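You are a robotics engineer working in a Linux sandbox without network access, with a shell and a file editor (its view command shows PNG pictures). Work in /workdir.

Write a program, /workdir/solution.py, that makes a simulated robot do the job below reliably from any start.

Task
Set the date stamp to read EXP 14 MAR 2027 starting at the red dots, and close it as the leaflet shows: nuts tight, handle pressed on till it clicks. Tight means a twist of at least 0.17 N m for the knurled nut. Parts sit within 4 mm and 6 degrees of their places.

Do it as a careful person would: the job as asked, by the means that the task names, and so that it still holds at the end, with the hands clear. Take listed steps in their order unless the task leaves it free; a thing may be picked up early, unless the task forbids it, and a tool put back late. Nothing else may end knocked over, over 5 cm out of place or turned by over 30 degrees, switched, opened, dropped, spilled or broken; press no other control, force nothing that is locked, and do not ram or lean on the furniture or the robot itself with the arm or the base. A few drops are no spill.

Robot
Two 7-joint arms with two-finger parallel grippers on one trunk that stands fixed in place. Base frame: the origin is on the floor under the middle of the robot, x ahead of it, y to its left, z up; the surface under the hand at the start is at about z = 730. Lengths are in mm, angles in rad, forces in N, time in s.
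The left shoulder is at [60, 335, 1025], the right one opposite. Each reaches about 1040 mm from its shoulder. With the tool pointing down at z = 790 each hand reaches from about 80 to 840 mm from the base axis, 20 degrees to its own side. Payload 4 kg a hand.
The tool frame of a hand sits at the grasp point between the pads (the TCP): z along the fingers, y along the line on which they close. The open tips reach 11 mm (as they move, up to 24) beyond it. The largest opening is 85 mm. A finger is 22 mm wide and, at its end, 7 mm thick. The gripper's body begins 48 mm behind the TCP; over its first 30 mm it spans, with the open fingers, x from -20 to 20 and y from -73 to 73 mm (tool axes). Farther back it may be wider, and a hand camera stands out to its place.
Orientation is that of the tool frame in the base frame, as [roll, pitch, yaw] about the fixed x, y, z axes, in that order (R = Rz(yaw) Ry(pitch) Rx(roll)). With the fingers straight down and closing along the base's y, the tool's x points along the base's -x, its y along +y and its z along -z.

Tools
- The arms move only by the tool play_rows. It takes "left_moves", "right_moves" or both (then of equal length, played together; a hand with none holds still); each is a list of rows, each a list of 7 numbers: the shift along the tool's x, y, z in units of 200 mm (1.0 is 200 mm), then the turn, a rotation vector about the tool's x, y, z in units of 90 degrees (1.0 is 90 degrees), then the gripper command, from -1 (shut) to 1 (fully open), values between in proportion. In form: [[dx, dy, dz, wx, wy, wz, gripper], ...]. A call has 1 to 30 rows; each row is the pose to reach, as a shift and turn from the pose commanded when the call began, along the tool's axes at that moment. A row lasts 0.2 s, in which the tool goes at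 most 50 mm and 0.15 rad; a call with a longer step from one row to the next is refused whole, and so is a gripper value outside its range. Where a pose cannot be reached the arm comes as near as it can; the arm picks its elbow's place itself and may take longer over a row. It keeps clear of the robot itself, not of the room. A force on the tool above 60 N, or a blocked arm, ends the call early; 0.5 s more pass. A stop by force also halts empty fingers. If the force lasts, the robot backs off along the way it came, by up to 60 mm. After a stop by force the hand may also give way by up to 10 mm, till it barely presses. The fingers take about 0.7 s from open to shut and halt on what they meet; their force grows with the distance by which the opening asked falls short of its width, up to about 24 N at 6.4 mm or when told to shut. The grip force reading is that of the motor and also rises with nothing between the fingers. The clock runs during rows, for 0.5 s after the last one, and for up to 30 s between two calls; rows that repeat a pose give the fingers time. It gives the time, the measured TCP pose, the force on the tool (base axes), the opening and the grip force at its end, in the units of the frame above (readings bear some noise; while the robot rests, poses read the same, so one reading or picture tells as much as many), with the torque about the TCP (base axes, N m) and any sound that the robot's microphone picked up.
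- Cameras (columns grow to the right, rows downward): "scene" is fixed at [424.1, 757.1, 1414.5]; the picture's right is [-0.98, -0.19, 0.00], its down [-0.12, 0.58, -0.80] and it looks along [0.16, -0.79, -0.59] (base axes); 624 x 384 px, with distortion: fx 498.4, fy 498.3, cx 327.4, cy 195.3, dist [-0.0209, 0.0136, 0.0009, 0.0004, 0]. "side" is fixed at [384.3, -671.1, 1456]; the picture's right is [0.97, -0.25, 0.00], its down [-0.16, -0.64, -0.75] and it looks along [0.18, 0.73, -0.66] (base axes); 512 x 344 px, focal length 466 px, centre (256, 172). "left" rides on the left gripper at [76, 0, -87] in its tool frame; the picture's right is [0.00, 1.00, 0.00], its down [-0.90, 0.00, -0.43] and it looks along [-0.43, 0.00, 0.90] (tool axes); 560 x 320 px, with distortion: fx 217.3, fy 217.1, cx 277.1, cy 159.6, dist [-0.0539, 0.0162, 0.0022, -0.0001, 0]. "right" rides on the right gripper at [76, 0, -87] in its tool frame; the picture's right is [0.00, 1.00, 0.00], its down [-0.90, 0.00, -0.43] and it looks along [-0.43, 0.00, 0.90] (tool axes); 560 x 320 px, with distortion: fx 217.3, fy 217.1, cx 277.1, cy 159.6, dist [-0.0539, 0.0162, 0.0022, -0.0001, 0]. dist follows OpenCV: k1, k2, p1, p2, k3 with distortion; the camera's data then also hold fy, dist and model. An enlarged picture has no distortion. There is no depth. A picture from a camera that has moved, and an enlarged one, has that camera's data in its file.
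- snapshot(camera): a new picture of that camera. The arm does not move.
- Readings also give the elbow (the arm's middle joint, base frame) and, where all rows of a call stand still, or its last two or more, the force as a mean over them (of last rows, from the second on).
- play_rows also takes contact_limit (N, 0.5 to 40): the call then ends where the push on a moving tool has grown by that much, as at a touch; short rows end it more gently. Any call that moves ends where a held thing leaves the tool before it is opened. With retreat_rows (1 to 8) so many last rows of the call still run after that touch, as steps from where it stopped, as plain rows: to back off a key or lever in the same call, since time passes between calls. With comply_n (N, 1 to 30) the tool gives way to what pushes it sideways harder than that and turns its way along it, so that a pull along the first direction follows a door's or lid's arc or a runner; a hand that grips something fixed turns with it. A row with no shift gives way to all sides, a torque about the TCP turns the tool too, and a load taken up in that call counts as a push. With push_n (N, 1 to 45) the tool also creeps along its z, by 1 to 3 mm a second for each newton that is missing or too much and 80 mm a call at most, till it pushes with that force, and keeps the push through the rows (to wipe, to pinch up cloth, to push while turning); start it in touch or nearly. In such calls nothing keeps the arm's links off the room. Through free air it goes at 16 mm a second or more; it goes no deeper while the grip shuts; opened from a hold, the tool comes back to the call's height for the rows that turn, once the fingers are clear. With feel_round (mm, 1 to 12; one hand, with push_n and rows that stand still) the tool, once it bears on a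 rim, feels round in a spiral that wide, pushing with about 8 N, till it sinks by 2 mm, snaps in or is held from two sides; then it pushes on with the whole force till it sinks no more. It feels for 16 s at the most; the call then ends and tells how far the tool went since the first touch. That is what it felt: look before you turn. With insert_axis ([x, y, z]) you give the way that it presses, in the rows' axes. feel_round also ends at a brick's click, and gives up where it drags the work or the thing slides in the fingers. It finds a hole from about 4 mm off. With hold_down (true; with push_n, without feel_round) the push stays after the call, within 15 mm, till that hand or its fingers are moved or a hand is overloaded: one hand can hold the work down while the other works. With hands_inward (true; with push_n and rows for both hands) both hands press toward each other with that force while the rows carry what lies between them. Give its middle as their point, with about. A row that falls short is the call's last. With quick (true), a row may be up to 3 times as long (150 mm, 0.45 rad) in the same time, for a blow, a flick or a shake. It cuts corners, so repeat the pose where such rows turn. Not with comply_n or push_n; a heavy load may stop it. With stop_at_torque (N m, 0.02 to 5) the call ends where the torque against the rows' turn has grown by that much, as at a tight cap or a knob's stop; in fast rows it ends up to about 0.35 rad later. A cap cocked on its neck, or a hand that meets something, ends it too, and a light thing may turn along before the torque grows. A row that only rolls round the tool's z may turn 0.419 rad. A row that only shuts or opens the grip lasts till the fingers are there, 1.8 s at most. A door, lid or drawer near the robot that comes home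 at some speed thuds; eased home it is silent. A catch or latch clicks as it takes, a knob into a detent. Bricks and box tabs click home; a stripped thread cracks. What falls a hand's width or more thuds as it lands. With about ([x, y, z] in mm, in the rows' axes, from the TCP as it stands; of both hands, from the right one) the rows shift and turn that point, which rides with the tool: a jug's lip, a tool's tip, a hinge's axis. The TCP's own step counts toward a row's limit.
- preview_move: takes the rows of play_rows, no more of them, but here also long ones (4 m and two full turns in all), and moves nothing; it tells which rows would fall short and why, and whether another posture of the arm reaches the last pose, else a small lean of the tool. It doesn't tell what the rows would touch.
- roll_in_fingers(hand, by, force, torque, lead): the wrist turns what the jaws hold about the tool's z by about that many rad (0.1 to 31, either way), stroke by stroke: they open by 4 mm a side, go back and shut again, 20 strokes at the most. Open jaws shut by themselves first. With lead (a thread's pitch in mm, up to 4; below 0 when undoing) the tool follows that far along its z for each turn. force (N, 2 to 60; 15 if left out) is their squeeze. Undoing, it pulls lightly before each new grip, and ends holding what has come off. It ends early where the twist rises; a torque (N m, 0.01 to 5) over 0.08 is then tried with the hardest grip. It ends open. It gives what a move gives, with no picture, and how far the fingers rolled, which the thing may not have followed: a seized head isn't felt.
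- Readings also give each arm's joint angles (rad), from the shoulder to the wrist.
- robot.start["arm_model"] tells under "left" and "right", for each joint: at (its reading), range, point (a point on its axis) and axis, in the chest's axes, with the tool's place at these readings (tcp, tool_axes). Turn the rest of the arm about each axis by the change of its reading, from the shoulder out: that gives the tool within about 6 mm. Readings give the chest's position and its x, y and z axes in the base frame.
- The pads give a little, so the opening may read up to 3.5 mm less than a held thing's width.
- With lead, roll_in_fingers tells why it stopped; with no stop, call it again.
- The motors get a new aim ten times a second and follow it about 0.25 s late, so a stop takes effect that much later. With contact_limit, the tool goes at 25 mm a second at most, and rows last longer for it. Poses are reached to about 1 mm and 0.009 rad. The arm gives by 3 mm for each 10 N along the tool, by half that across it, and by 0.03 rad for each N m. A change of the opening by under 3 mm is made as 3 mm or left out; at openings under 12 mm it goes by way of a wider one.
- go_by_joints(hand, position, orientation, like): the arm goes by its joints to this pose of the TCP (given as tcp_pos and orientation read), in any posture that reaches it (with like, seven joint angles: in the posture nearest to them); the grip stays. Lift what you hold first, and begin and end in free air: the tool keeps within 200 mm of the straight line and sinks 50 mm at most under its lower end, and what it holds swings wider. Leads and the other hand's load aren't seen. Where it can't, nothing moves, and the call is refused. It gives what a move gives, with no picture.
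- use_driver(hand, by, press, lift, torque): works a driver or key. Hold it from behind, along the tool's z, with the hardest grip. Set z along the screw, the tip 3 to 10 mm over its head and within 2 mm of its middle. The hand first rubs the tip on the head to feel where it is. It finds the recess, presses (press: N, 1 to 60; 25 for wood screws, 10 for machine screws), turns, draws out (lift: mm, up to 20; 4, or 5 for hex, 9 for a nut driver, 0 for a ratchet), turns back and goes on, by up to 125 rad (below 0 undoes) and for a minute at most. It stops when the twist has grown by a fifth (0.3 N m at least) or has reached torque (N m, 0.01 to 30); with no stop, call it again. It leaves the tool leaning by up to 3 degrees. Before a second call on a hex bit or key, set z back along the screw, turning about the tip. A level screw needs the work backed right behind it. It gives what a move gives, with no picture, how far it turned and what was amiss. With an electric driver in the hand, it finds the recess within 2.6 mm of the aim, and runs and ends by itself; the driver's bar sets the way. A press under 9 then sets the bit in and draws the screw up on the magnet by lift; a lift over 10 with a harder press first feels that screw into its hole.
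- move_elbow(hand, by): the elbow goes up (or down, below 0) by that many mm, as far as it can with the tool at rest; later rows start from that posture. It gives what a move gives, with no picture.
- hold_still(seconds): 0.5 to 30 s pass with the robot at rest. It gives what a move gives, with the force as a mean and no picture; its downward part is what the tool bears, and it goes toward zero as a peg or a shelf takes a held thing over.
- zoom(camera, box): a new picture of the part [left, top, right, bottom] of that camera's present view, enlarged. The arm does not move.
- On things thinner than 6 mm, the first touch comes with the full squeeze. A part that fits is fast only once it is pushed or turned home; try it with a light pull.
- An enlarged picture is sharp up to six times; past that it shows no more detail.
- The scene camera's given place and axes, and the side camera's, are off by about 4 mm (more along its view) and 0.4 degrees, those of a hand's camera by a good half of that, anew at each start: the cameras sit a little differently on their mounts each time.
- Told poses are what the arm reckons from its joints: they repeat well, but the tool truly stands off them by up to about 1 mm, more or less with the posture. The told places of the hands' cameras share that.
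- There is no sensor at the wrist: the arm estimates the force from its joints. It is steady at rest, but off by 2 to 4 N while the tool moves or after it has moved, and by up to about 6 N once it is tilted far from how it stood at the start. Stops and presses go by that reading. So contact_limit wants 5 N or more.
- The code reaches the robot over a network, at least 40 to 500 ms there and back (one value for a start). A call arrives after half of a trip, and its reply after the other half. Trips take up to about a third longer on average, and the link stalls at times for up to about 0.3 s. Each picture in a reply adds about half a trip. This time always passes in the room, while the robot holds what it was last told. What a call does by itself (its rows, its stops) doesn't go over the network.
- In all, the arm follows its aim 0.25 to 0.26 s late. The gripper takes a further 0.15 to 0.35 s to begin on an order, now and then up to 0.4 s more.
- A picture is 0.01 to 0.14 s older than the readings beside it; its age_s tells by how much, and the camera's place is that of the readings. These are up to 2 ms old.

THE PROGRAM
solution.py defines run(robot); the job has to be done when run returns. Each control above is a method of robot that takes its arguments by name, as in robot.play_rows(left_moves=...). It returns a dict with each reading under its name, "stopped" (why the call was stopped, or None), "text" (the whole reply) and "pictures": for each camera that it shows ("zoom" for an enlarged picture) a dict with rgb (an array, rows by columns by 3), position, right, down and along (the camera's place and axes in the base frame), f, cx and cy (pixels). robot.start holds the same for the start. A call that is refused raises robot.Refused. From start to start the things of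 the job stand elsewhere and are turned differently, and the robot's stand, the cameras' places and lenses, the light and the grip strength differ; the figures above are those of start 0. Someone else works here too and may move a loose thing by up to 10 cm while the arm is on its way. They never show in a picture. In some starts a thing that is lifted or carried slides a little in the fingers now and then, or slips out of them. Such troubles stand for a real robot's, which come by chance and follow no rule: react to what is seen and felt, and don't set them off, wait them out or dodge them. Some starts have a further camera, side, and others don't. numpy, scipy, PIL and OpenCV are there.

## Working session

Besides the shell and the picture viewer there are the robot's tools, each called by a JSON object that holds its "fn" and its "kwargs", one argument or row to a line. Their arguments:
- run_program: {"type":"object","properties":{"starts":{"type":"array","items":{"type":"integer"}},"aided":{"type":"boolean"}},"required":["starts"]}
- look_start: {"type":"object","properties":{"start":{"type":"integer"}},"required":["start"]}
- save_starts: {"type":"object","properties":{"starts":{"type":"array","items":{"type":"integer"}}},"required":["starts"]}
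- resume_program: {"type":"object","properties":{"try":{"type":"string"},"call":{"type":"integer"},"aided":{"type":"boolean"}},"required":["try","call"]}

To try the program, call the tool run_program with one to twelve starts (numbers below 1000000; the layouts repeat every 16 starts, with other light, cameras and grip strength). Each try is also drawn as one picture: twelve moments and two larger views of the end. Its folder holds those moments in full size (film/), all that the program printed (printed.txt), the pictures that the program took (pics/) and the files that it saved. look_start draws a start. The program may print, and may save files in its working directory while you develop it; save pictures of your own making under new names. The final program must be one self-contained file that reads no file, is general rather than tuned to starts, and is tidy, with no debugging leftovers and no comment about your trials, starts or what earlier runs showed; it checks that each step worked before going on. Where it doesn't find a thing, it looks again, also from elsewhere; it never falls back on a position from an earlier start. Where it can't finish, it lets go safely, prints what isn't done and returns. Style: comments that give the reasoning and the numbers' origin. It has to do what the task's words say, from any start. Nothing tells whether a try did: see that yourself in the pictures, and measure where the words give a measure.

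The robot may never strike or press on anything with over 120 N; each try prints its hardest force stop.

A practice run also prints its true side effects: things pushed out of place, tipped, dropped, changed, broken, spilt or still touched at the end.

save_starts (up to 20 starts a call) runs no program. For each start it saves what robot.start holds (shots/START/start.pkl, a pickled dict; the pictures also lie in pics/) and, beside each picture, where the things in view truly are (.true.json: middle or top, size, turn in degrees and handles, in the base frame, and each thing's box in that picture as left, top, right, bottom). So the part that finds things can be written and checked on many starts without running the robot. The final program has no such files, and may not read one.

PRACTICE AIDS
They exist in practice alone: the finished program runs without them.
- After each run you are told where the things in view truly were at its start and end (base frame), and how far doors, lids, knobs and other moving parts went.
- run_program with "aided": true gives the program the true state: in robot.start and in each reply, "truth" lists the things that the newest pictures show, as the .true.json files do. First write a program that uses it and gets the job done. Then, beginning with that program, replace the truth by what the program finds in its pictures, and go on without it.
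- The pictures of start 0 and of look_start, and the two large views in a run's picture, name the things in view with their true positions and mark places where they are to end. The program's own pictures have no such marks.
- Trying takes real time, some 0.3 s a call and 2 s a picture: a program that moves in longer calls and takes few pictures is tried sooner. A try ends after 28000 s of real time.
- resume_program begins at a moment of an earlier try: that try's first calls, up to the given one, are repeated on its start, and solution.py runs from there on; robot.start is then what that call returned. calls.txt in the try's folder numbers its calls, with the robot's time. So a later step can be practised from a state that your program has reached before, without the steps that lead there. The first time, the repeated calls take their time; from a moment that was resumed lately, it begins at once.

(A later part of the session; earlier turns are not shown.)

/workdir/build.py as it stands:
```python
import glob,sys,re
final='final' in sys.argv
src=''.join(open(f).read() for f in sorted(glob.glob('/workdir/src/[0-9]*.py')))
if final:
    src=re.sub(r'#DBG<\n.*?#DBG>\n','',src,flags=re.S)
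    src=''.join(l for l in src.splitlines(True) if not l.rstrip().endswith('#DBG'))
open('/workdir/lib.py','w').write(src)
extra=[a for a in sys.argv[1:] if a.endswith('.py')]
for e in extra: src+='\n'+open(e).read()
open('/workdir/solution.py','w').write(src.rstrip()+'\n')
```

```bash
cd /workdir && cat src/40_picture.py; cat ed.py
```

```text
# ---------------------------------------------------------------- pictures

def ramp(value, low, high):
    """-1 at low, 1 at high, straight in between."""
    return np.clip(2 * (value - low) / (high - low) - 1, -1, 1)


class Picture:
    """An enlarged (so undistorted) picture from a hand's camera."""

    def __init__(self, data, arm):
        self.arm, self.tool, self.opening = arm, arm.now, arm.width
        self.told = pose(Rotation.from_matrix(np.array([data["right"], data["down"], data["along"]]).T).as_matrix(),
                         data["position"])
        self.f, self.centre = data["f"], np.array([data["cx"], data["cy"]])
        self.rgb = cv2.GaussianBlur(data["rgb"].astype(np.float32), (0, 0), 0.9)
        self.size = np.array(self.rgb.shape[1::-1])

    @property
    def camera(self):
        return self.told @ self.arm.mount

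    def pixels(self, points):
        seen = carry(inv(self.camera), points)
        return self.centre + self.f * seen[..., :2] / np.maximum(seen[..., 2:], 1)

    def point(self, pixels, z):
        """Where the rays through these pixels meet the height z."""
        rays = np.insert((pixels - self.centre) / self.f, 2, 1, axis=-1) @ self.camera[:3, :3].T
        return at(self.camera) + rays * (z - self.camera[2, 3]) / np.minimum(rays[..., 2:], -1e-3)

    def scale(self, point):
        """Pixels per mm at a point."""
        return self.f / carry(inv(self.camera), point)[..., 2]

    def inside(self, points, margin=3):
        pixels = self.pixels(points)
        return ((pixels > margin) & (pixels < self.size - margin)).all(-1)

    def shows(self, points, margin=3):
        """Which points lie in the picture and above the fingers, which rise from its lower edge."""
        x, _, z = np.moveaxis(carry(inv(self.tool), points) - CAMERA, -1, 0)
        return self.inside(points, margin) & (-x < 0.53 * z)      # the tips' corners stand at 0.58

    @staticmethod
    def sample(image, pixels):
        flat = pixels.reshape(-1, pixels.shape[-2], 2).astype(np.float32)
        values = cv2.remap(image, flat[..., 0], flat[..., 1], cv2.INTER_LINEAR, borderMode=cv2.BORDER_CONSTANT)
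        return values.reshape(pixels.shape[:-1] + image.shape[2:])

    @cached_property
    def tones(self):
        """Redness, blueness and brightness as logarithms against the green mat, which takes out the
        camera's colour cast and exposure. The mat is the greenest large area."""
        r, g, b = np.moveaxis(np.log(self.rgb + 4), -1, 0)
        tones = np.dstack([r - g, b - g, g])
        lit = tones[::4, ::4][g[::4, ::4] > np.log(30)]
        other = lit[:, :2].max(1)
        mat = np.median(lit[other <= np.percentile(other, 8)], 0)
        for _ in range(4):
            mat = np.median(lit[np.abs(lit - mat)[:, :2].sum(1) < 0.12], 0)
        return tones - mat

    def hidden(self, points, boxes):
        """Which points have one of these boxes in the 45 mm between them and the camera."""
        sight = points[:, None] + unit(at(self.camera) - points)[:, None] * np.arange(3, 46, 3)[:, None]
        return np.any([(box.distance(sight) < 1).any(1) for box in boxes] + [np.zeros(len(points), bool)], 0)

    def match(self, edges, t, reach, hiders):
        """For the edge points in view (rows of place and direction), the strongest colour step across
        each, within reach mm. Returns the points, the pixels found and the way across in mm per pixel."""
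        points = carry(t, edges[:, :3])
        keep = self.inside(points, 6) & ~self.hidden(points, hiders)
        keep[keep] = self.free[tuple(self.pixels(points[keep]).astype(int).T[::-1])]
        if not keep.any():
            return np.zeros((0, 3)), np.zeros((0, 2)), np.zeros((0, 2))
        edges, scale, pixels = edges[keep], self.scale(points[keep]), self.pixels(points[keep])
        along = unit(self.pixels(carry(t, edges[:, :3] + 0.1 * edges[:, 3:])) - pixels)
        across = along[:, ::-1] * (1, -1)
        far = np.ceil(max(2, reach * scale.mean())) + 1
        steps = np.arange(-far, far + 0.1, 0.5)
        lines = pixels[:, None] + steps[:, None] * across[:, None]
        colours = sum(self.sample(self.rgb, lines + k * along[:, None]) for k in (-1.5, 0, 1.5))
        rise = np.linalg.norm(colours[:, 2:] - colours[:, :-2], axis=2)
        peak = np.clip(rise.argmax(1), 1, len(steps) - 4)
        before, top, after = (rise[np.arange(len(peak)), peak + k] for k in (-1, 0, 1))
        between = np.clip((before - after) / np.minimum(2 * (before - 2 * top + after), -1e-6), -1, 1)
        return edges[:, :3], pixels + (steps[peak + 1] + between / 2)[:, None] * across, across / scale[:, None]

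    @cached_property
    def votes(self):
        """For each colour, how well each pixel fits it, from -1 to 1. The ramps lie between the clusters
        of (redness, blueness): mat (0, 0), greys (0.26, 0.1), wood (0.41, -0.3), brass (0.47, -0.8),
        red (1.4, -0.05) and the mat through the plate (0.03, 0.055)."""
        red, blue, light = np.moveaxis(self.tones, -1, 0)
        least = np.minimum.reduce
        grey = least([ramp(red, 0.08, 0.2), ramp(red, 0.5, 0.38), ramp(blue, -0.12, 0)])
        white = ramp(self.rgb.min(2), 170, 200)           # so bright that the camera cuts off its colour
        glare = least([ramp(light, 0.45, 0.65), ramp(blue, 0, -0.2)])
        glass = ramp(cv2.GaussianBlur(blue, (0, 0), 1), 0.005, 0.05)
        return self.free * np.array([
            least([ramp(red, 0.2, 0.08), -white]),
            least([ramp(blue, -0.05, -0.2), ramp(blue, -0.7, -0.5), ramp(red, 0.15, 0.3), ramp(red, 0.8, 0.6)]),
            least([np.maximum.reduce([ramp(blue, -0.35, -0.6), glare, np.minimum(white, 0)]), ramp(red, 0.85, 0.65)]),
            least([ramp(red, 0.5, 0.85), ramp(blue + 0.2 * red, -0.06, 0.04)]),       # not orange
            least([grey, ramp(light, 0.05, -0.2)]),
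            np.maximum(grey, white), glass], np.float32)

    def outline(self, boxes, margin=0.0):
        """The pixels that these boxes cover."""
        mask = np.zeros(self.size[::-1], np.uint8)
        for box in boxes:
            corners = carry(box.pose, shell(-box.half - margin, box.half + margin, 40))
            corners = corners[carry(inv(self.camera), corners)[:, 2] > 10]       # those in front of the lens
            if len(corners) > 2:
                cv2.fillConvexPoly(mask, cv2.convexHull(np.rint(self.pixels(corners)).astype(np.int32)), 1)
        return mask > 0

    @cached_property
    def free(self):
        """The pixels that the hand's own fingers leave free."""
        return ~self.outline([Box(self.tool @ side, *box, margin) for side in (np.eye(4), turn(Z, np.pi))
                              for box, margin in zip(finger_boxes(self.opening), (0.5, 1.5, 4, 4))])

    def overlap(self, skin, poses, votes):
        """For each pose of a skin, the sum of the votes over the pixels it covers, and their number."""
        local = inv(self.camera) @ poses
        turned = local[:, :3, :3].transpose(0, 2, 1)
        points = skin[:, :3] @ turned + local[:, None, :3, 3]
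        area = np.maximum(0, -((skin[:, 3:6] @ turned) * points).sum(-1)) * self.f ** 2 / points[..., 2] ** 3
        pixels = self.centre + self.f * points[..., :2] / points[..., 2:]
        area *= ((pixels > 0) & (pixels < self.size - 1)).all(-1)
        pixels[..., 1] += skin[:, 6] * self.size[1]        # the colours' maps are read as one tall picture
        return (area * self.sample(votes.reshape(-1, self.size[0]), pixels)).sum(1), area.sum(1)

    def brightness(self, point):
        """The picture in grey, as soft at this point as the label sheets are (0.5 mm)."""
        return cv2.GaussianBlur(self.rgb.mean(2), (0, 0), np.sqrt(max(0.1, (0.5 * self.scale(point)) ** 2 - 1.5)))
def sub(f,*pairs):
    f='/workdir/src/'+[n for n in __import__('os').listdir('/workdir/src') if n.startswith(f)][0]
    s=open(f).read()
    for a,b in zip(pairs[::2],pairs[1::2]):
        assert s.count(a)==1,(f,a,s.count(a)); s=s.replace(a,b)
    open(f,'w').write(s)
def cut(f,a,b,new):
    """replace from the start of a up to the start of b (None = end)"""
    f='/workdir/src/'+[n for n in __import__('os').listdir('/workdir/src') if n.startswith(f)][0]
    s=open(f).read(); assert s.count(a)==1,(f,a,s.count(a)); i=s.index(a); j=len(s) if b is None else s.index(b,i+1)
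    open(f,'w').write(s[:i]+new+s[j:])
```

```bash
cd /workdir && python3 build.py && wc -l src/*.py && cat src/00_head.py src/10_geometry.py src/20_parts.py
```

```text
    10 src/00_head.py
   127 src/10_geometry.py
    64 src/15_labels.py
   183 src/20_parts.py
   242 src/30_arm.py
   140 src/40_picture.py
   117 src/45_fitting.py
   178 src/50_finding.py
    80 src/60_grasps.py
   181 src/70_bench.py
   289 src/80_handling.py
   316 src/90_job.py
  1927 total
"""Sets the date stamp to EXP 14 MAR 2027 and closes it as its leaflet shows."""
import re
from contextlib import suppress
from functools import cached_property, lru_cache, partial
from itertools import chain, islice, product

import cv2
import numpy as np
from scipy.optimize import least_squares
from scipy.spatial.transform import Rotation

X, Y, Z = np.eye(3)
rad = np.radians


class Trouble(Exception):
    """A step did not work; the message says which."""


class Missed(Trouble):
    """A part is not where it should be, on the board, in the fingers or in the stamp. The step can be tried again."""


class Blocked(Missed):
    """There is no clear way to where the hand should go."""


# ---------------------------------------------------------------- poses (4 x 4 matrices, mm)

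def turn(axis, angle):
    """The pose turned by angle about a unit axis through the origin."""
    x, y, z = axis
    k = np.array([[0, -z, y], [z, 0, -x], [-y, x, 0]])
    return pose(np.eye(3) + np.sin(angle) * k + (1 - np.cos(angle)) * k @ k)


def pose(axes=None, origin=(0, 0, 0)):
    t = np.eye(4)
    if axes is not None:
        t[:3, :3] = axes
    t[:3, 3] = origin
    return t


def shift(x=0, y=0, z=0):
    return pose(None, (x, y, z))


def nudge(six):
    """The pose of a shift and a rotation vector."""
    return pose(cv2.Rodrigues(np.array(six[3:], float))[0], six[:3])


def six(t):
    return np.r_[t[:3, 3], Rotation.from_matrix(t[:3, :3]).as_rotvec()]


def inv(t):
    return pose(t[:3, :3].T, -t[:3, :3].T @ t[:3, 3])


def carry(t, points):
    return np.asarray(points, float) @ t[:3, :3].T + t[:3, 3]


def at(t):
    return t[:3, 3]


def heading(t):
    return np.arctan2(t[1, 0], t[0, 0])


def lean(t):
    """Angle between a pose's z and the vertical."""
    return np.arccos(np.clip(t[2, 2], -1, 1))


def raised(t, by):
    return shift(z=by) @ t


def level(t, z=None):
    """The upright pose nearest to t, at height z if given."""
    return shift(t[0, 3], t[1, 3], t[2, 3] if z is None else z) @ turn(Z, heading(t))


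def gap(a, b):
    return np.linalg.norm(at(a) - at(b))


def wrap(angle):
    return (angle + np.pi) % (2 * np.pi) - np.pi


def unit(v):
    return v / np.linalg.norm(v, axis=-1, keepdims=True)


def aimed(yaw, tilt):
    """Tool axes from degrees. Yaw 0, tilt 0: fingers down, closing along y, camera towards -x.
    Tilt turns about the closing line; above 0 it lifts the camera over the fingertips."""
    return turn(Z, rad(yaw)) @ turn(Y, np.pi + rad(tilt))


def shell(low, high, step):
    """Points on the faces of a box, at most step apart."""
    ticks = [np.linspace(a, b, int(np.ceil((b - a) / step)) + 1) for a, b in zip(low, high)]
    points = np.stack(np.meshgrid(*ticks), -1).reshape(-1, 3)
    return points[(np.isclose(points, low) | np.isclose(points, high)).any(1)]


class Box:
    """An obstacle: the corners low and high in the axes of a pose, grown by a margin."""

    def __init__(self, t, low, high, margin=0.0):
        self.pose = t @ shift(*np.add(low, high) / 2)
        self.half = np.subtract(high, low) / 2 + margin

    def distance(self, points):
        out = np.abs((points - at(self.pose)) @ self.pose[:3, :3]) - self.half
        return np.linalg.norm(np.maximum(out, 0), axis=-1) + np.minimum(out.max(-1), 0)


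def clearance(some_balls, boxes):
    """Least distance between balls (rows of x, y, z, radius) and boxes."""
    return min((box.distance(some_balls[:, :3]) - some_balls[:, 3]).min() for box in boxes)


def balls(points, radius):
    return np.c_[points, np.full(len(points), float(radius))]


def moved(t, some_balls):
    return np.c_[carry(t, some_balls[:, :3]), some_balls[:, 3]]




# ---------------------------------------------------------------- shapes
# Edges are rows of place and direction. A skin is rows of place, outward normal times area, and colour.

MAT, WOOD, BRASS, RED, DARK, GREY, GLASS = range(7)


def straight(a, b, count):
    a, b = np.array(a, float), np.array(b, float)
    return np.c_[a + np.outer(np.arange(count) + 0.5, b - a) / count, np.tile(unit(b - a), (count, 1))]


def circle(middle, radius, count):
    angle = np.arange(count) * 2 * np.pi / count
    out = np.c_[np.cos(angle), np.sin(angle), 0 * angle]
    return np.c_[middle + radius * out, np.cross(Z, out)]


def rectangle(x, y, z, step):
    corners = np.array([(-x, -y, z), (x, -y, z), (x, y, z), (-x, y, z)])
    return np.vstack([straight(a + unit(b - a), b - unit(b - a), int(np.linalg.norm(b - a) / step))
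                      for a, b in zip(corners, np.roll(corners, -1, 0))])


def cells(low, high, step):
    """The middles of the cells that a box, a face or a line is cut into."""
    counts = np.maximum(1, np.rint(np.subtract(high, low) / step)).astype(int)
    ticks = [a + (b - a) * (np.arange(n) + 0.5) / n for a, b, n in zip(low, high, counts)]
    return np.stack(np.meshgrid(*ticks), -1).reshape(-1, 3)


def face(low, high, normal, colour, step=2.0):
    points, size = cells(low, high, step), np.subtract(high, low)
    return np.c_[points, np.tile([*normal * size[size > 0].prod() / len(points), colour], (len(points), 1))]


def box_skin(x, y, bottom, top, colour, lid=None, base=None, step=2.0):
    ends = [(z, way, shade) for z, way, shade in ((top, Z, lid), (bottom, -Z, base)) if shade is not None]
    return np.vstack([*(face((s * x, -y, bottom), (s * x, y, top), s * X, colour, step) for s in (-1, 1)),
                      *(face((-x, s * y, bottom), (x, s * y, top), s * Y, colour, step) for s in (-1, 1)),
                      *(face((-x, -y, z), (x, y, z), way, shade, step) for z, way, shade in ends)])


def round_skin(outline, colour, step=2.0):
    """The skin of a turned part, from its (radius, height) outline, bottom to top."""
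    rings = []
    for (r0, z0), (r1, z1) in zip(outline, outline[1:]):
        middles = straight((r0, 0, z0), (r1, 0, z1), max(1, round(np.hypot(r1 - r0, z1 - z0) / step)))
        for radius, _, z in middles[:, :3]:
            out = circle(0, 1, max(4, round(2 * np.pi * radius / step)))[:, :3]
            normal = (out * (z1 - z0) - Z * (r1 - r0)) * 2 * np.pi * radius / (len(out) * len(middles))
            rings.append(np.c_[radius * out + z * Z, normal, np.full(len(out), colour)])
    return np.vstack(rings)


# ---------------------------------------------------------------- the stamp's parts
# All sizes are measured in calibrated pictures. The frame's axes: origin in the middle of its top,
# x from the red dots to the far end, y towards the leaflet (up, as the text reads), z up.

BOARD, TABLE = -18.0, -30.0           # heights of the green board and of the table
BOARD_SIZE = ((-305, -200), (305, 350))
LEAFLET_FOOT = 146.0
WALL = 510.0                          # behind the table
SEARCHED = ((-375, -250), (375, 300))  # loose things lie on the board or just beside it
SLOT_END = 77.8
TYPE_TOP = 16.5                       # of seated blocks and the wedge; the plate lies on it
STUDS, STUD_TOP = (-94.0, 94.0), 41.5
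FRAME_EDGES = np.vstack([
    rectangle(106.45, 19.12, 0, 4), rectangle(78.2, 12.14, 0, 4),
    *(straight((-76, y, -12), (76, y, -12), 24) for y in (-8.56, 8.56)),       # the ledges in the slot
    *(circle((-94.1, y, 0), 5.95, 20) for y in (-12, 12)),                     # the red dots
    *(circle((x, 0, STUD_TOP), 1.96, 12) for x in STUDS)])
FRAME_SKIN = np.vstack([
    *(face((-98, y - 4, 0), (-90, y + 4, 0), 8 * Z, RED) for y in (-12, 12)),    # the small dots count eightfold
    *(face((-78, y - 3, 0), (106, y + 3, 0), Z, GREY, 4) for y in (-15.5, 15.5)),
    face((79, -12, 0), (106, 12, 0), Z, GREY, 4),
    *(face((-70, y - 3, BOARD), (70, y + 3, BOARD), Z, MAT, 6) for y in (-40, 40))])


class Kind:
    """A kind of loose part. Its axes have their origin in its middle, z up as it is fitted.
    solids: the corners of boxes round it. tilts: the ways it can lie. spins: the turns about z that
    leave it the same. sides: where the pads can take it, as the turn that brings y onto the closing
    line, the width between the pads and the corners of the face or line that they touch. slant: how many degrees the tool may lean
    when it fits the part."""

    def __init__(self, name, solids, skin, tilts, sides, spins=(0,), slant=20, edges=None, label=None):
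        self.name, self.solids, self.skin, self.sides, self.slant = name, solids, skin, sides, slant
        self.edges, self.label, self.half = edges, label, np.abs(skin[:, :3]).max(0)
        self.spins, self.round = np.array([turn(Z, rad(angle)) for angle in spins]), len(spins) > 2
        self.rests = [self.resting(turn(axis, rad(angle))) for axis, angle in tilts]
        self.upright = self.resting(np.eye(4))
        self.balls = balls(np.vstack([shell(*solid, 8) for solid in solids]), 1)
        if label is not None:
            rows, columns = np.indices(label.shape).reshape(2, -1)
            cell = np.c_[columns + 0.5 - self.half[0], self.half[1] - 0.5 - rows] * LABEL_CELL
            self.label_points = np.insert(cell, 2, self.half[2], axis=1)

    def resting(self, t):
        """The pose t, raised so that the part just touches the height 0."""
        return raised(t, -carry(t, self.skin[:, :3])[:, 2].min())

    def matt(self, t):
        """The skin that shows its own colour at the pose t: brass mirrors the mat in all faces but the top."""
        return self.skin[(self.skin[:, 6] != BRASS) | (unit(self.skin[:, 3:6]) @ t[2, :3] > 0.5)]

    def settled(self, t):
        """The way of lying that is nearest to the pose t."""
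        return max(self.rests + [self.upright], key=lambda rest: rest[2, :3] @ t[2, :3])


def block(name, width, tilts, label=None):
    """A wooden block on a red rubber foot."""
    x = width / 2
    skin = np.vstack([box_skin(x, 11, -11.5, 16.5, WOOD, lid=GREY), box_skin(x - 1, 7.5, -16.5, -11.5, RED, base=RED)])
    return Kind(name, [((-x, -11, -16.5), (x, 11, 16.5))], skin, tilts, label=label,
                sides=[(ALONG_Y, 22, (-x, 0, -11.5), (x, 0, 16.5)), (ALONG_X, width, (-11, 0, -11.5), (11, 0, 16.5))])


UPRIGHT, ON_A_SIDE, ON_ITS_HEAD = [(Y, 0)], [(Y, 90), (X, 90)], [(Y, 180)]
ALONG_Y, ALONG_X = np.eye(4), turn(Z, np.pi / 2)
ANY_TURN = range(0, 360, 15)
BLOCKS = {name: block(name, label.shape[1], UPRIGHT, label) for name, label in LABELS.items()}
# a block whose label does not face up is known by its width alone till it is stood up
TIPPED = [block("tipped block", width, ON_A_SIDE + ON_ITS_HEAD) for width in (14, 28)]
WEDGE = Kind("wedge", [((-7, -11, -14), (7, 11, 14))],
             np.vstack([box_skin(7, 11, -8, 14, BRASS, lid=BRASS), box_skin(5, 11, -14, -8, BRASS, base=BRASS)]),
             UPRIGHT + ON_A_SIDE, [(ALONG_Y, 22, (-7, 0, -14), (7, 0, 14)), (ALONG_X, 14, (-11, 0, -8), (11, 0, 14))],
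             spins=(0, 180), edges=rectangle(6.7, 10.72, 14, 1))
NUT = Kind("nut", [((-12, -12, -6.5), (12, 12, 6.5))], round_skin([(4, -6.5), (12, -6.5), (12, 6.5), (4, 6.5)], DARK),
           UPRIGHT + [(Y, 90)], [(ALONG_Y, 24, (0, 0, -6.5), (0, 0, 6.5))], spins=ANY_TURN, slant=4,
           edges=np.vstack([circle((0, 0, 6.5), 11.6, 48), circle((0, 0, 6.5), 3.7, 32)]))
HANDLE = Kind("handle", [((-12, -12, -34.5), (12, 12, 4)), ((-18, -18, 4), (18, 18, 34.5))],
              round_skin([(5, -34.5), (12, -34.5), (12, -16.5), (10.8, -16.5), (9, -7.5), (10.8, 1.5), (17, 11.5),
                          (18, 21.5), (14, 30), (6.5, 34), (0, 34.5)], RED, 2.5),
              UPRIGHT + [(Y, 84)],
              # end to end is the only hold on a handle that lies crosswise far out
              [(ALONG_Y, 36, (0, 0, 14), (0, 0, 26)),
               *((turn(X, rad(angle)), 69, (-5, 0, -5), (5, 0, 5)) for angle in (90, -90))], spins=ANY_TURN)
PIN_TOP = 21.0                        # in the plate's axes
# The pin is the only hold on the plate that lets the hand lean towards the robot.
PLATE = Kind("plate", [((-107, -14, -5), (107, 14, 5)), ((-4, -4, 5), (4, 4, PIN_TOP))],
             box_skin(107, 14, -5, 5, GLASS, lid=GLASS, base=GLASS, step=3), UPRIGHT,
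             [(ALONG_X, 8, (0, 0, 5), (0, 0, PIN_TOP))], spins=(0, 180), slant=30,
             edges=np.vstack([rectangle(106.7, 13.85, 4.7, 3), circle((0, 0, PIN_TOP - 0.3), 3.75, 20),
                              *(circle((x, 0, 4.7), 3.7, 20) for x in STUDS)]))


class Thing:
    """A part where it was last seen, and how well it matched the pictures."""

    def __init__(self, kind, t, match=1.0):
        self.kind, self.pose, self.match = kind, t, match

    def boxes(self, margin=0.0):
        return [Box(self.pose, *solid, margin) for solid in self.kind.solids]


def stamp_frame(frame, margin=0.0):
    """The frame, its studs and the two ends of its cradle."""
    return [Box(frame, (-107, -19.5, BOARD), (107, 19.5, 0), margin),
            *(Box(frame, (x - 3, -3, 0), (x + 3, 3, STUD_TOP), margin) for x in STUDS),
            *(Box(frame, (x - 17, -32, BOARD), (x + 17, 32, -8), margin) for x in (-101, 101))]


def leaflet(frame, margin=0.0):
    """Its stand is on the board behind the frame; it leans back by 30 degrees."""
    return Box(frame @ shift(0, LEAFLET_FOOT, BOARD) @ turn(X, rad(-30)), (-212, 0, 0), (212, 40, 308), margin)


def on_board(frame, points, margin=0.0):
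    place = carry(inv(frame), points)[..., :2]
    return ((BOARD_SIZE[0] < place - margin) & (place + margin < BOARD_SIZE[1])).all(-1)


def on_frame(frame, point, margin=0.0):
    return (np.abs(carry(inv(frame), point)[:2]) - margin < (107, 19.5)).all()


def floor(frame, point):
    """The height of what a thing at this point stands on."""
    return frame[2, 3] + (BOARD if on_board(frame, point) else TABLE)
```

```bash
cd /workdir && cat src/30_arm.py src/60_grasps.py
```

```text
# ---------------------------------------------------------------- the arms

OPEN = 85.0
START_HEIGHT = 730.0             # of the table, by the task
WRIST = 309.4                    # TCP to the point where the wrist's axes meet (from the arm model)
UPPER_ARM, FOREARM = 420.8, 314.4
REACH = 731.0                    # shoulder to wrist; 4 mm short of the straight arm
LIFT = 50.0                      # takes a part from the board to over the tops of all the others
CAMERA = np.array([75.6, 0, -86.2])   # in the tool frame
CAMERA_TILT = rad(25.5)          # its line of sight leans this much towards the fingers
MOUNT_ERROR = np.array([2, 2, 4, 0.005, 0.005, 0.005])   # how far its told pose is off, by the task


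def fingertip(opening):
    """How far the tips reach beyond the TCP: they ride on 57 mm links, 11 mm when open."""
    return min(24.5, np.sqrt(57.2 ** 2 - (opening / 2 - 4.9) ** 2) - 32)


def finger_boxes(opening):
    """Pad, its backing, knuckle and links of the finger on the +y side, as measured in pictures of them."""
    tip, inner = fingertip(opening), opening / 2
    return [((-11, inner, tip - 38), (11, inner + 7.5, tip)),
            ((-7, inner + 7.5, tip - 38), (7, inner + 14.5, tip - 6)),
            ((-15, inner + 2, tip - 55), (15, inner + 30, tip - 40)),
            ((-18, 20, -90), (18, max(62, inner + 30), tip - 65))]


@lru_cache(maxsize=None)
def hand_balls(opening):
    """The hand's outline in the tool frame. The radii are safety margins: small at the pads, which
    have to come close to things."""
    finger = np.vstack([balls(shell(*box, step), radius) for box, step, radius
                        in zip(finger_boxes(opening), (7.5, 8, 15, 22), (1, 1, 4, 7))])
    return np.vstack([
        finger, finger * (1, -1, 1, 1),
        balls(shell((-18, -24, -80), (18, 24, -50), 18), 4),           # palm
        balls(shell((-55, -19, -120), (-35, 19, -83), 20), 7),         # box opposite the camera
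        balls(shell((68, -21, -115), (99, 21, -84), 21), 7),           # camera
        balls(shell((40, -45, -162), (78, 45, -143), 30), 10),         # housing on the wrist
        balls([(0, 0, z) for z in (-115, -145, -180, -215)], 47),
        balls([(0, 0, z) for z in (-260, -WRIST)], 68)])


class Arm:
    """One arm: its kinematics, its last readings and the plain moves."""

    def __init__(self, link, name):
        self.link, self.name = link, name
        self.side = 1 if name == "left" else -1
        start = link.robot.start
        model = start["arm_model"][name]
        chest = pose(np.array(start["chest axes"]).T, start["chest position"])
        self.zero, self.limits = np.array(model["at"]), np.array(model["range"])
        self.points = carry(chest, model["point"])
        self.axes = unit(np.array(model["axis"]) @ chest[:3, :3].T)
        self.tool = chest @ pose(Rotation.from_matrix(np.array(model["tool_axes"]).T).as_matrix(), model["tcp"])
        self.shoulder = np.r_[self.points[0, 0], self.points[1, 1:]]
        self.lens = {key: start["pictures"][name][key] for key in ("f", "cx", "cy", "rgb")}
        self.start = self.now
        self.order = self.now        # the pose last commanded, from which rows count
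        self.opening = OPEN          # the opening last commanded
        self.mount = np.eye(4)       # the camera's true pose in its told pose
        self.held = None             # the Thing in the fingers, its pose in the tool frame
        self.grasp = None            # the Grasp it was taken in
        self.aloft = self.now[2, 3]  # the height at which it last was in free air
        self.barred = []             # poses not to be tried again

    def read(self, what):
        return np.array(self.link.last[f"{self.name}_{what}"], float)

    @property
    def now(self):
        return pose(Rotation.from_euler("xyz", self.read("orientation")).as_matrix(), self.read("tcp_pos"))

    @property
    def width(self):
        return float(self.read("width"))

    def forward(self, joints):
        """The tool's pose and each joint's point and axis at these joint angles."""
        t, points, axes = np.eye(4), [], []
        for point, axis, angle in zip(self.points, self.axes, joints - self.zero):
            points.append(carry(t, point))
            axes.append(t[:3, :3] @ axis)
            step = turn(axis, angle)
            step[:3, 3] = point - step[:3, :3] @ point
            t = t @ step
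        return t @ self.tool, np.array(points), np.array(axes)

    def stretch(self, t):
        return np.linalg.norm(carry(t, (0, 0, -WRIST)) - self.shoulder)

    def posture(self, t, reach=REACH):
        """Joint angles that reach t with the elbow up and room left in every joint, or None."""
        stretch = self.stretch(t)
        if not 300 < stretch < reach or any(gap(t, other) < 25 and np.linalg.norm(six(inv(t) @ other)[3:]) < 0.4
                                            for other in self.barred):
            return None
        way = carry(t, (0, 0, -WRIST)) - self.shoulder
        bend = np.arccos(min(0.995, (stretch ** 2 - UPPER_ARM ** 2 - FOREARM ** 2) / (2 * UPPER_ARM * FOREARM)))
        lift = (np.arctan2(np.hypot(*way[:2]), way[2])
                - np.arctan2(FOREARM * np.sin(bend), UPPER_ARM + FOREARM * np.cos(bend)))
        free = [0, 1, 3, 4, 5, 6]
        for swivel in (-0.3, 0.35, -0.95):     # swinging the elbow shifts the last joint's dead zone
            q = np.array([-self.side * np.arctan2(way[1], way[0]), lift, swivel, bend, 0, np.pi - lift - bend, 0])
            tool, _, axes = self.forward(q)
            left = inv(tool) @ t
            q[6] = np.arctan2(left[1, 0] - left[0, 1], left[0, 0] + left[1, 1]) * np.sign(axes[6] @ tool[:3, 2])
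            for _ in range(25):
                tool, points, axes = self.forward(q)
                # 300 mm per rad weighs turns like shifts
                miss = np.r_[at(t) - at(tool), 300 * cv2.Rodrigues(t[:3, :3] @ tool[:3, :3].T)[0].ravel()]
                if np.linalg.norm(miss) < 0.5:
                    q = wrap(q)
                    room = np.minimum(q - self.limits[:, 0], self.limits[:, 1] - q)
                    # a nearly straight wrist (sixth joint) would swing round in small moves
                    if (room > (0.1, 0.1, 0.1, 0.02, 0.5, 0.1, 0.2)).all() and q[5] > 0.3:
                        return q
                    break
                slope = np.vstack([np.cross(axes, at(tool) - points).T, 300 * axes.T])[:, free]
                step = np.linalg.solve(slope.T @ slope + 25 * np.eye(6), slope.T @ miss)
                q[free] += step * min(1, 0.5 / np.abs(step).max())
        return None

    def outline(self, joints, opening, loaded=True):
        """Balls round hand, load and forearm at these joint angles."""
        tool, points, _ = self.forward(joints)
        load = [moved(self.held.pose, self.held.kind.balls)] if self.held and loaded else []
        hand = moved(tool, np.vstack([hand_balls(round(opening)), *load]))
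        return np.vstack([hand, balls(np.linspace(points[3], points[5], 6), 60)])

    def play(self, poses, **options):
        """Play one row for each of these poses (base frame); returns the reply."""
        rows = [six(inv(self.order) @ t) / (200, 200, 200, np.pi / 2, np.pi / 2, np.pi / 2) for t in poses]
        rows = [[*map(float, row), 2 * self.opening / OPEN - 1] for row in rows]
        reply = self.link.call("play_rows", **{self.name + "_moves": rows}, **options)
        # after a stop, a push or a row that fell short the arm is not where the rows said
        lost = reply["stopped"] or "push_n" in options or gap(self.now, poses[-1]) > 12
        self.order = self.now if lost else poses[-1]
        self.check_hold()
        return reply

    def roll(self, angle, torque, lead):
        """Turn what is between the fingers stroke by stroke. Returns how far they turned and why they stopped."""
        reply = self.link.call("roll_in_fingers", hand=self.name, by=float(angle), torque=torque, lead=lead)
        self.order, self.opening = self.now, self.width
        return float(reply["fingers rolled"]), reply["stopped"] or ""

    @property
    def holding(self):
        # the pads give by up to 3.5 mm
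        return self.held is not None and self.width > self.grasp.width - 4

    def check_hold(self):
        if self.held and not self.holding:
            raise Missed(f"the {self.held.kind.name} left the fingers")

    def line(self, goal, step=20.0, rest=0, **options):
        """Go straight to goal by step mm a row, then stay for rest rows."""
        way = six(inv(self.order) @ goal)
        count = int(np.clip(np.ceil(max(np.linalg.norm(way[:3]) / step, np.linalg.norm(way[3:]) / 0.1)), 1, 30 - rest))
        return self.play([self.order @ nudge(way * (k + 1) / count) for k in range(count)] + [goal] * rest, **options)

    def steer(self, goal, step=20.0, **options):
        """Like line, but making up for what the last move missed by. Friction keeps the tool up to
        1.5 mm off its order, and steadily so while it moves one way."""
        return self.line(goal @ inv(self.now) @ self.order, step, **options)

    def slide(self, way, step=20.0, **options):
        return self.line(shift(*way) @ self.order, step, **options)

    def set_fingers(self, opening):
        """Open or shut; a row that does nothing else lasts till the fingers are there."""
        if opening != self.opening:
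            self.opening = opening
            self.play([self.order] * 2)
        return self.width

    def swing(self, goal, joints):
        reply = self.link.call("go_by_joints", hand=self.name, position=at(goal).tolist(), like=joints.tolist(),
                               orientation=Rotation.from_matrix(goal[:3, :3]).as_euler("xyz").tolist())
        self.order, self.aloft = self.now if reply["stopped"] else goal, self.now[2, 3]
        self.check_hold()
        if reply["stopped"]:
            raise Missed(f"the {self.name} arm was stopped on its way")

    def camera(self, tool=None):
        """The camera's pose (picture's right, its down, line of sight) with the tool at this pose."""
        tool = self.now if tool is None else tool
        return tool @ shift(*CAMERA) @ turn(Y, -CAMERA_TILT) @ turn(Z, np.pi / 2) @ self.mount

    def picture(self, point, span):
        """An enlarged picture round a point, at least span mm high there if the lens allows."""
        lens = self.lens
        height, width = lens["rgb"].shape[:2]
        x, y, depth = carry(inv(self.camera()), point)
        half = np.array([width, height]) / 2 / np.clip(height * depth / (lens["f"] * span), 1, 6)
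        centre = np.clip((lens["cx"] + lens["f"] * x / depth, lens["cy"] + lens["f"] * y / depth),
                         half, (width, height) - half)
        box = np.rint(np.r_[centre - half, centre + half]).astype(int).tolist()
        data = self.link.robot.zoom(camera=self.name, box=box)["pictures"]["zoom"]
        self.link.keep(self, data)  #DBG
        return Picture(data, self)


class Link:
    """The robot, its latest readings and what its microphone has heard."""

    def __init__(self, robot):
        self.robot, self.last = robot, robot.start
        self.sounds = []
        self.calls, self.pics, self.logf = 0, 0, open("log.txt", "w", buffering=1)  #DBG

    def call(self, control, **arguments):
        self.last = getattr(self.robot, control)(**arguments)
        self.sounds += re.findall(r"heard: (.*)", self.last["text"])
        self.note(control, arguments)  #DBG
        return self.last
#DBG<

    def note(self, control, a):
        self.calls += 1
        r = self.last
        h = a.get("hand") or ("left" if "left_moves" in a else "right")
        o = {k: v for k, v in a.items() if k not in ("left_moves", "right_moves", "hand", "position", "like", "orientation")}
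        extra = [l for l in r["text"].split("\n") if not l.startswith(("left_", "right_", "chest", "clock", "left joints", "right joints"))]
        self.log(f"  [{self.calls}] {r['clock']} {control} {h} {o or ''} p{r[h + '_tcp_pos']} F{r[h + '_contact_force']} T{r[h + '_torque']} w{r[h + '_width']} g{r[h + '_grip_force']}", r["stopped"] or "", *extra)

    def log(self, *a):
        print(*a, file=self.logf)

    def keep(self, arm, data):
        import pickle
        self.calls += 1
        self.pics += 1
        d = dict(data)
        d["rgb"] = cv2.imencode(".png", data["rgb"])[1]
        pickle.dump(dict(data=d, hand=arm.name, tool=arm.now, mount=arm.mount, opening=float(arm.read("width")), truth=self.last.get("truth"), held=arm.held and (arm.held.kind.name, arm.held.pose)), open(f"p{self.calls:04d}.pkl", "wb"))
        self.log(f"  [{self.calls}] picture {arm.name} f{data['f']}")
#DBG>




# ---------------------------------------------------------------- grasps

class Grasp:
    """The tool's pose in a part's axes, the width between the pads and how well they cover the part (to 1).
    fits: whether the part can go into the stamp in this grasp."""

    def __init__(self, t, width, cover, fits):
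        self.pose, self.width, self.cover, self.fits = t, width, cover, fits


@lru_cache(maxsize=None)
def grasps(kind):
    """The grasps of a kind: from all round each closing line, more or less deep and off the middle."""
    result, itself = [], Thing(kind, np.eye(4)).boxes()
    angles = [0, 180] + [sign * angle for angle in (4, 10, 20, 30, 45, 55, 65, 78, 90, 102, 115, 125, 135, 150) for sign in (1, -1)]
    for side, (closing, width, low, high) in enumerate(kind.sides):
        touch, is_line, tip = cells(low, high, 1), low[0] == high[0], fingertip(width)
        for flip, angle, aside, deep in product((0,) if len(kind.spins) > 1 else (0, 180), angles,
                                                (0, -5.5, 5.5), (-5, -2, 1, 3.5, 7, 12)):
            t = shift(*touch.mean(0)) @ aimed(flip, angle) @ shift(aside, 0, deep - tip)
            x, _, z = carry(inv(t), touch).T
            # 10 mm of a line or 200 mm^2 of a face under the pad hold a part well
            cover = min(1, np.sum((np.abs(x) < 11) & (z < tip - 0.5)) / (10 if is_line else 200))
            fits = side == 0 and abs(angle) <= kind.slant and not (is_line and aside) and cover > 0.55
            t = closing @ t
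            if cover > 0.4 and clearance(moved(t, hand_balls(width + 4)), itself) > 0.5:
                result.append(Grasp(t, width, cover - abs(aside) / 50, fits))
    return result


def tool_lean(t):
    """Angle between the fingers and straight down."""
    return np.pi - lean(t)


def usable(kind, t):
    """The grasps of a part at this pose that close level and come from above, the best first."""
    return usable_with(kind, tuple(t[2, :3].round(3)))


@lru_cache(maxsize=256)
def usable_with(kind, up):
    leans = {grasp: np.arccos(np.clip(-grasp.pose[:3, 2] @ up, -1, 1)) for grasp in grasps(kind)
             if abs(grasp.pose[:3, 1] @ up) < 0.2}
    return sorted((grasp for grasp in leans if leans[grasp] < rad(57)), key=lambda grasp: 2 * leans[grasp] - grasp.cover)


def backed(t, by):
    return t @ shift(z=-by)


def hover(tool):
    """Where the hand waits before it takes a part and after it has left one."""
    return raised(backed(tool, 20), LIFT - 20)


def reach_for(arm, kind, grasp, t, boxes, gaps, lift=LIFT):
    """A tool pose from which this arm takes or leaves a part at pose t in this grasp without touching
    any of the boxes, and the opening to come or go with (gaps: the room beside the pads to try); or None."""
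    spins = kind.spins if lean(t) < 0.3 else kind.spins[::max(1, len(kind.spins) // 2)]
    tools = [tool for tool in t @ spins @ grasp.pose if tool[2, 2] < 0 and arm.stretch(raised(tool, lift)) < REACH]
    # the last joint has most room when the camera is on the side away from the shoulder
    tools.sort(key=lambda tool: -tool[:2, 0] @ (at(tool) - arm.shoulder)[:2])
    near = [box for box in boxes if box.distance(at(t)) < 160]
    for tool in tools:
        if clearance(moved(tool, hand_balls(grasp.width)), near) < 0:
            if tool_lean(tool) > 0.1 and clearance(moved(tool, hand_balls(grasp.width)), near[:1]) < 0:
                return None           # it is the table that is in the way, and no other turn helps
            continue
        for opening in grasp.width + 2 * np.array(gaps):
            swept = np.vstack([moved(place, hand_balls(opening)) for place in
                               (tool, backed(tool, 10), backed(tool, 20), raised(tool, 15))])
            if clearance(swept, near) >= 0:
                postures = [arm.posture(place) for place in (tool, raised(tool, lift), raised(hover(tool), lift - LIFT))]
                if all(joints is not None for joints in postures) and clearance(arm.outline(postures[0], opening, False), boxes) >= 0:
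                    return tool, opening
                break
    return None
```

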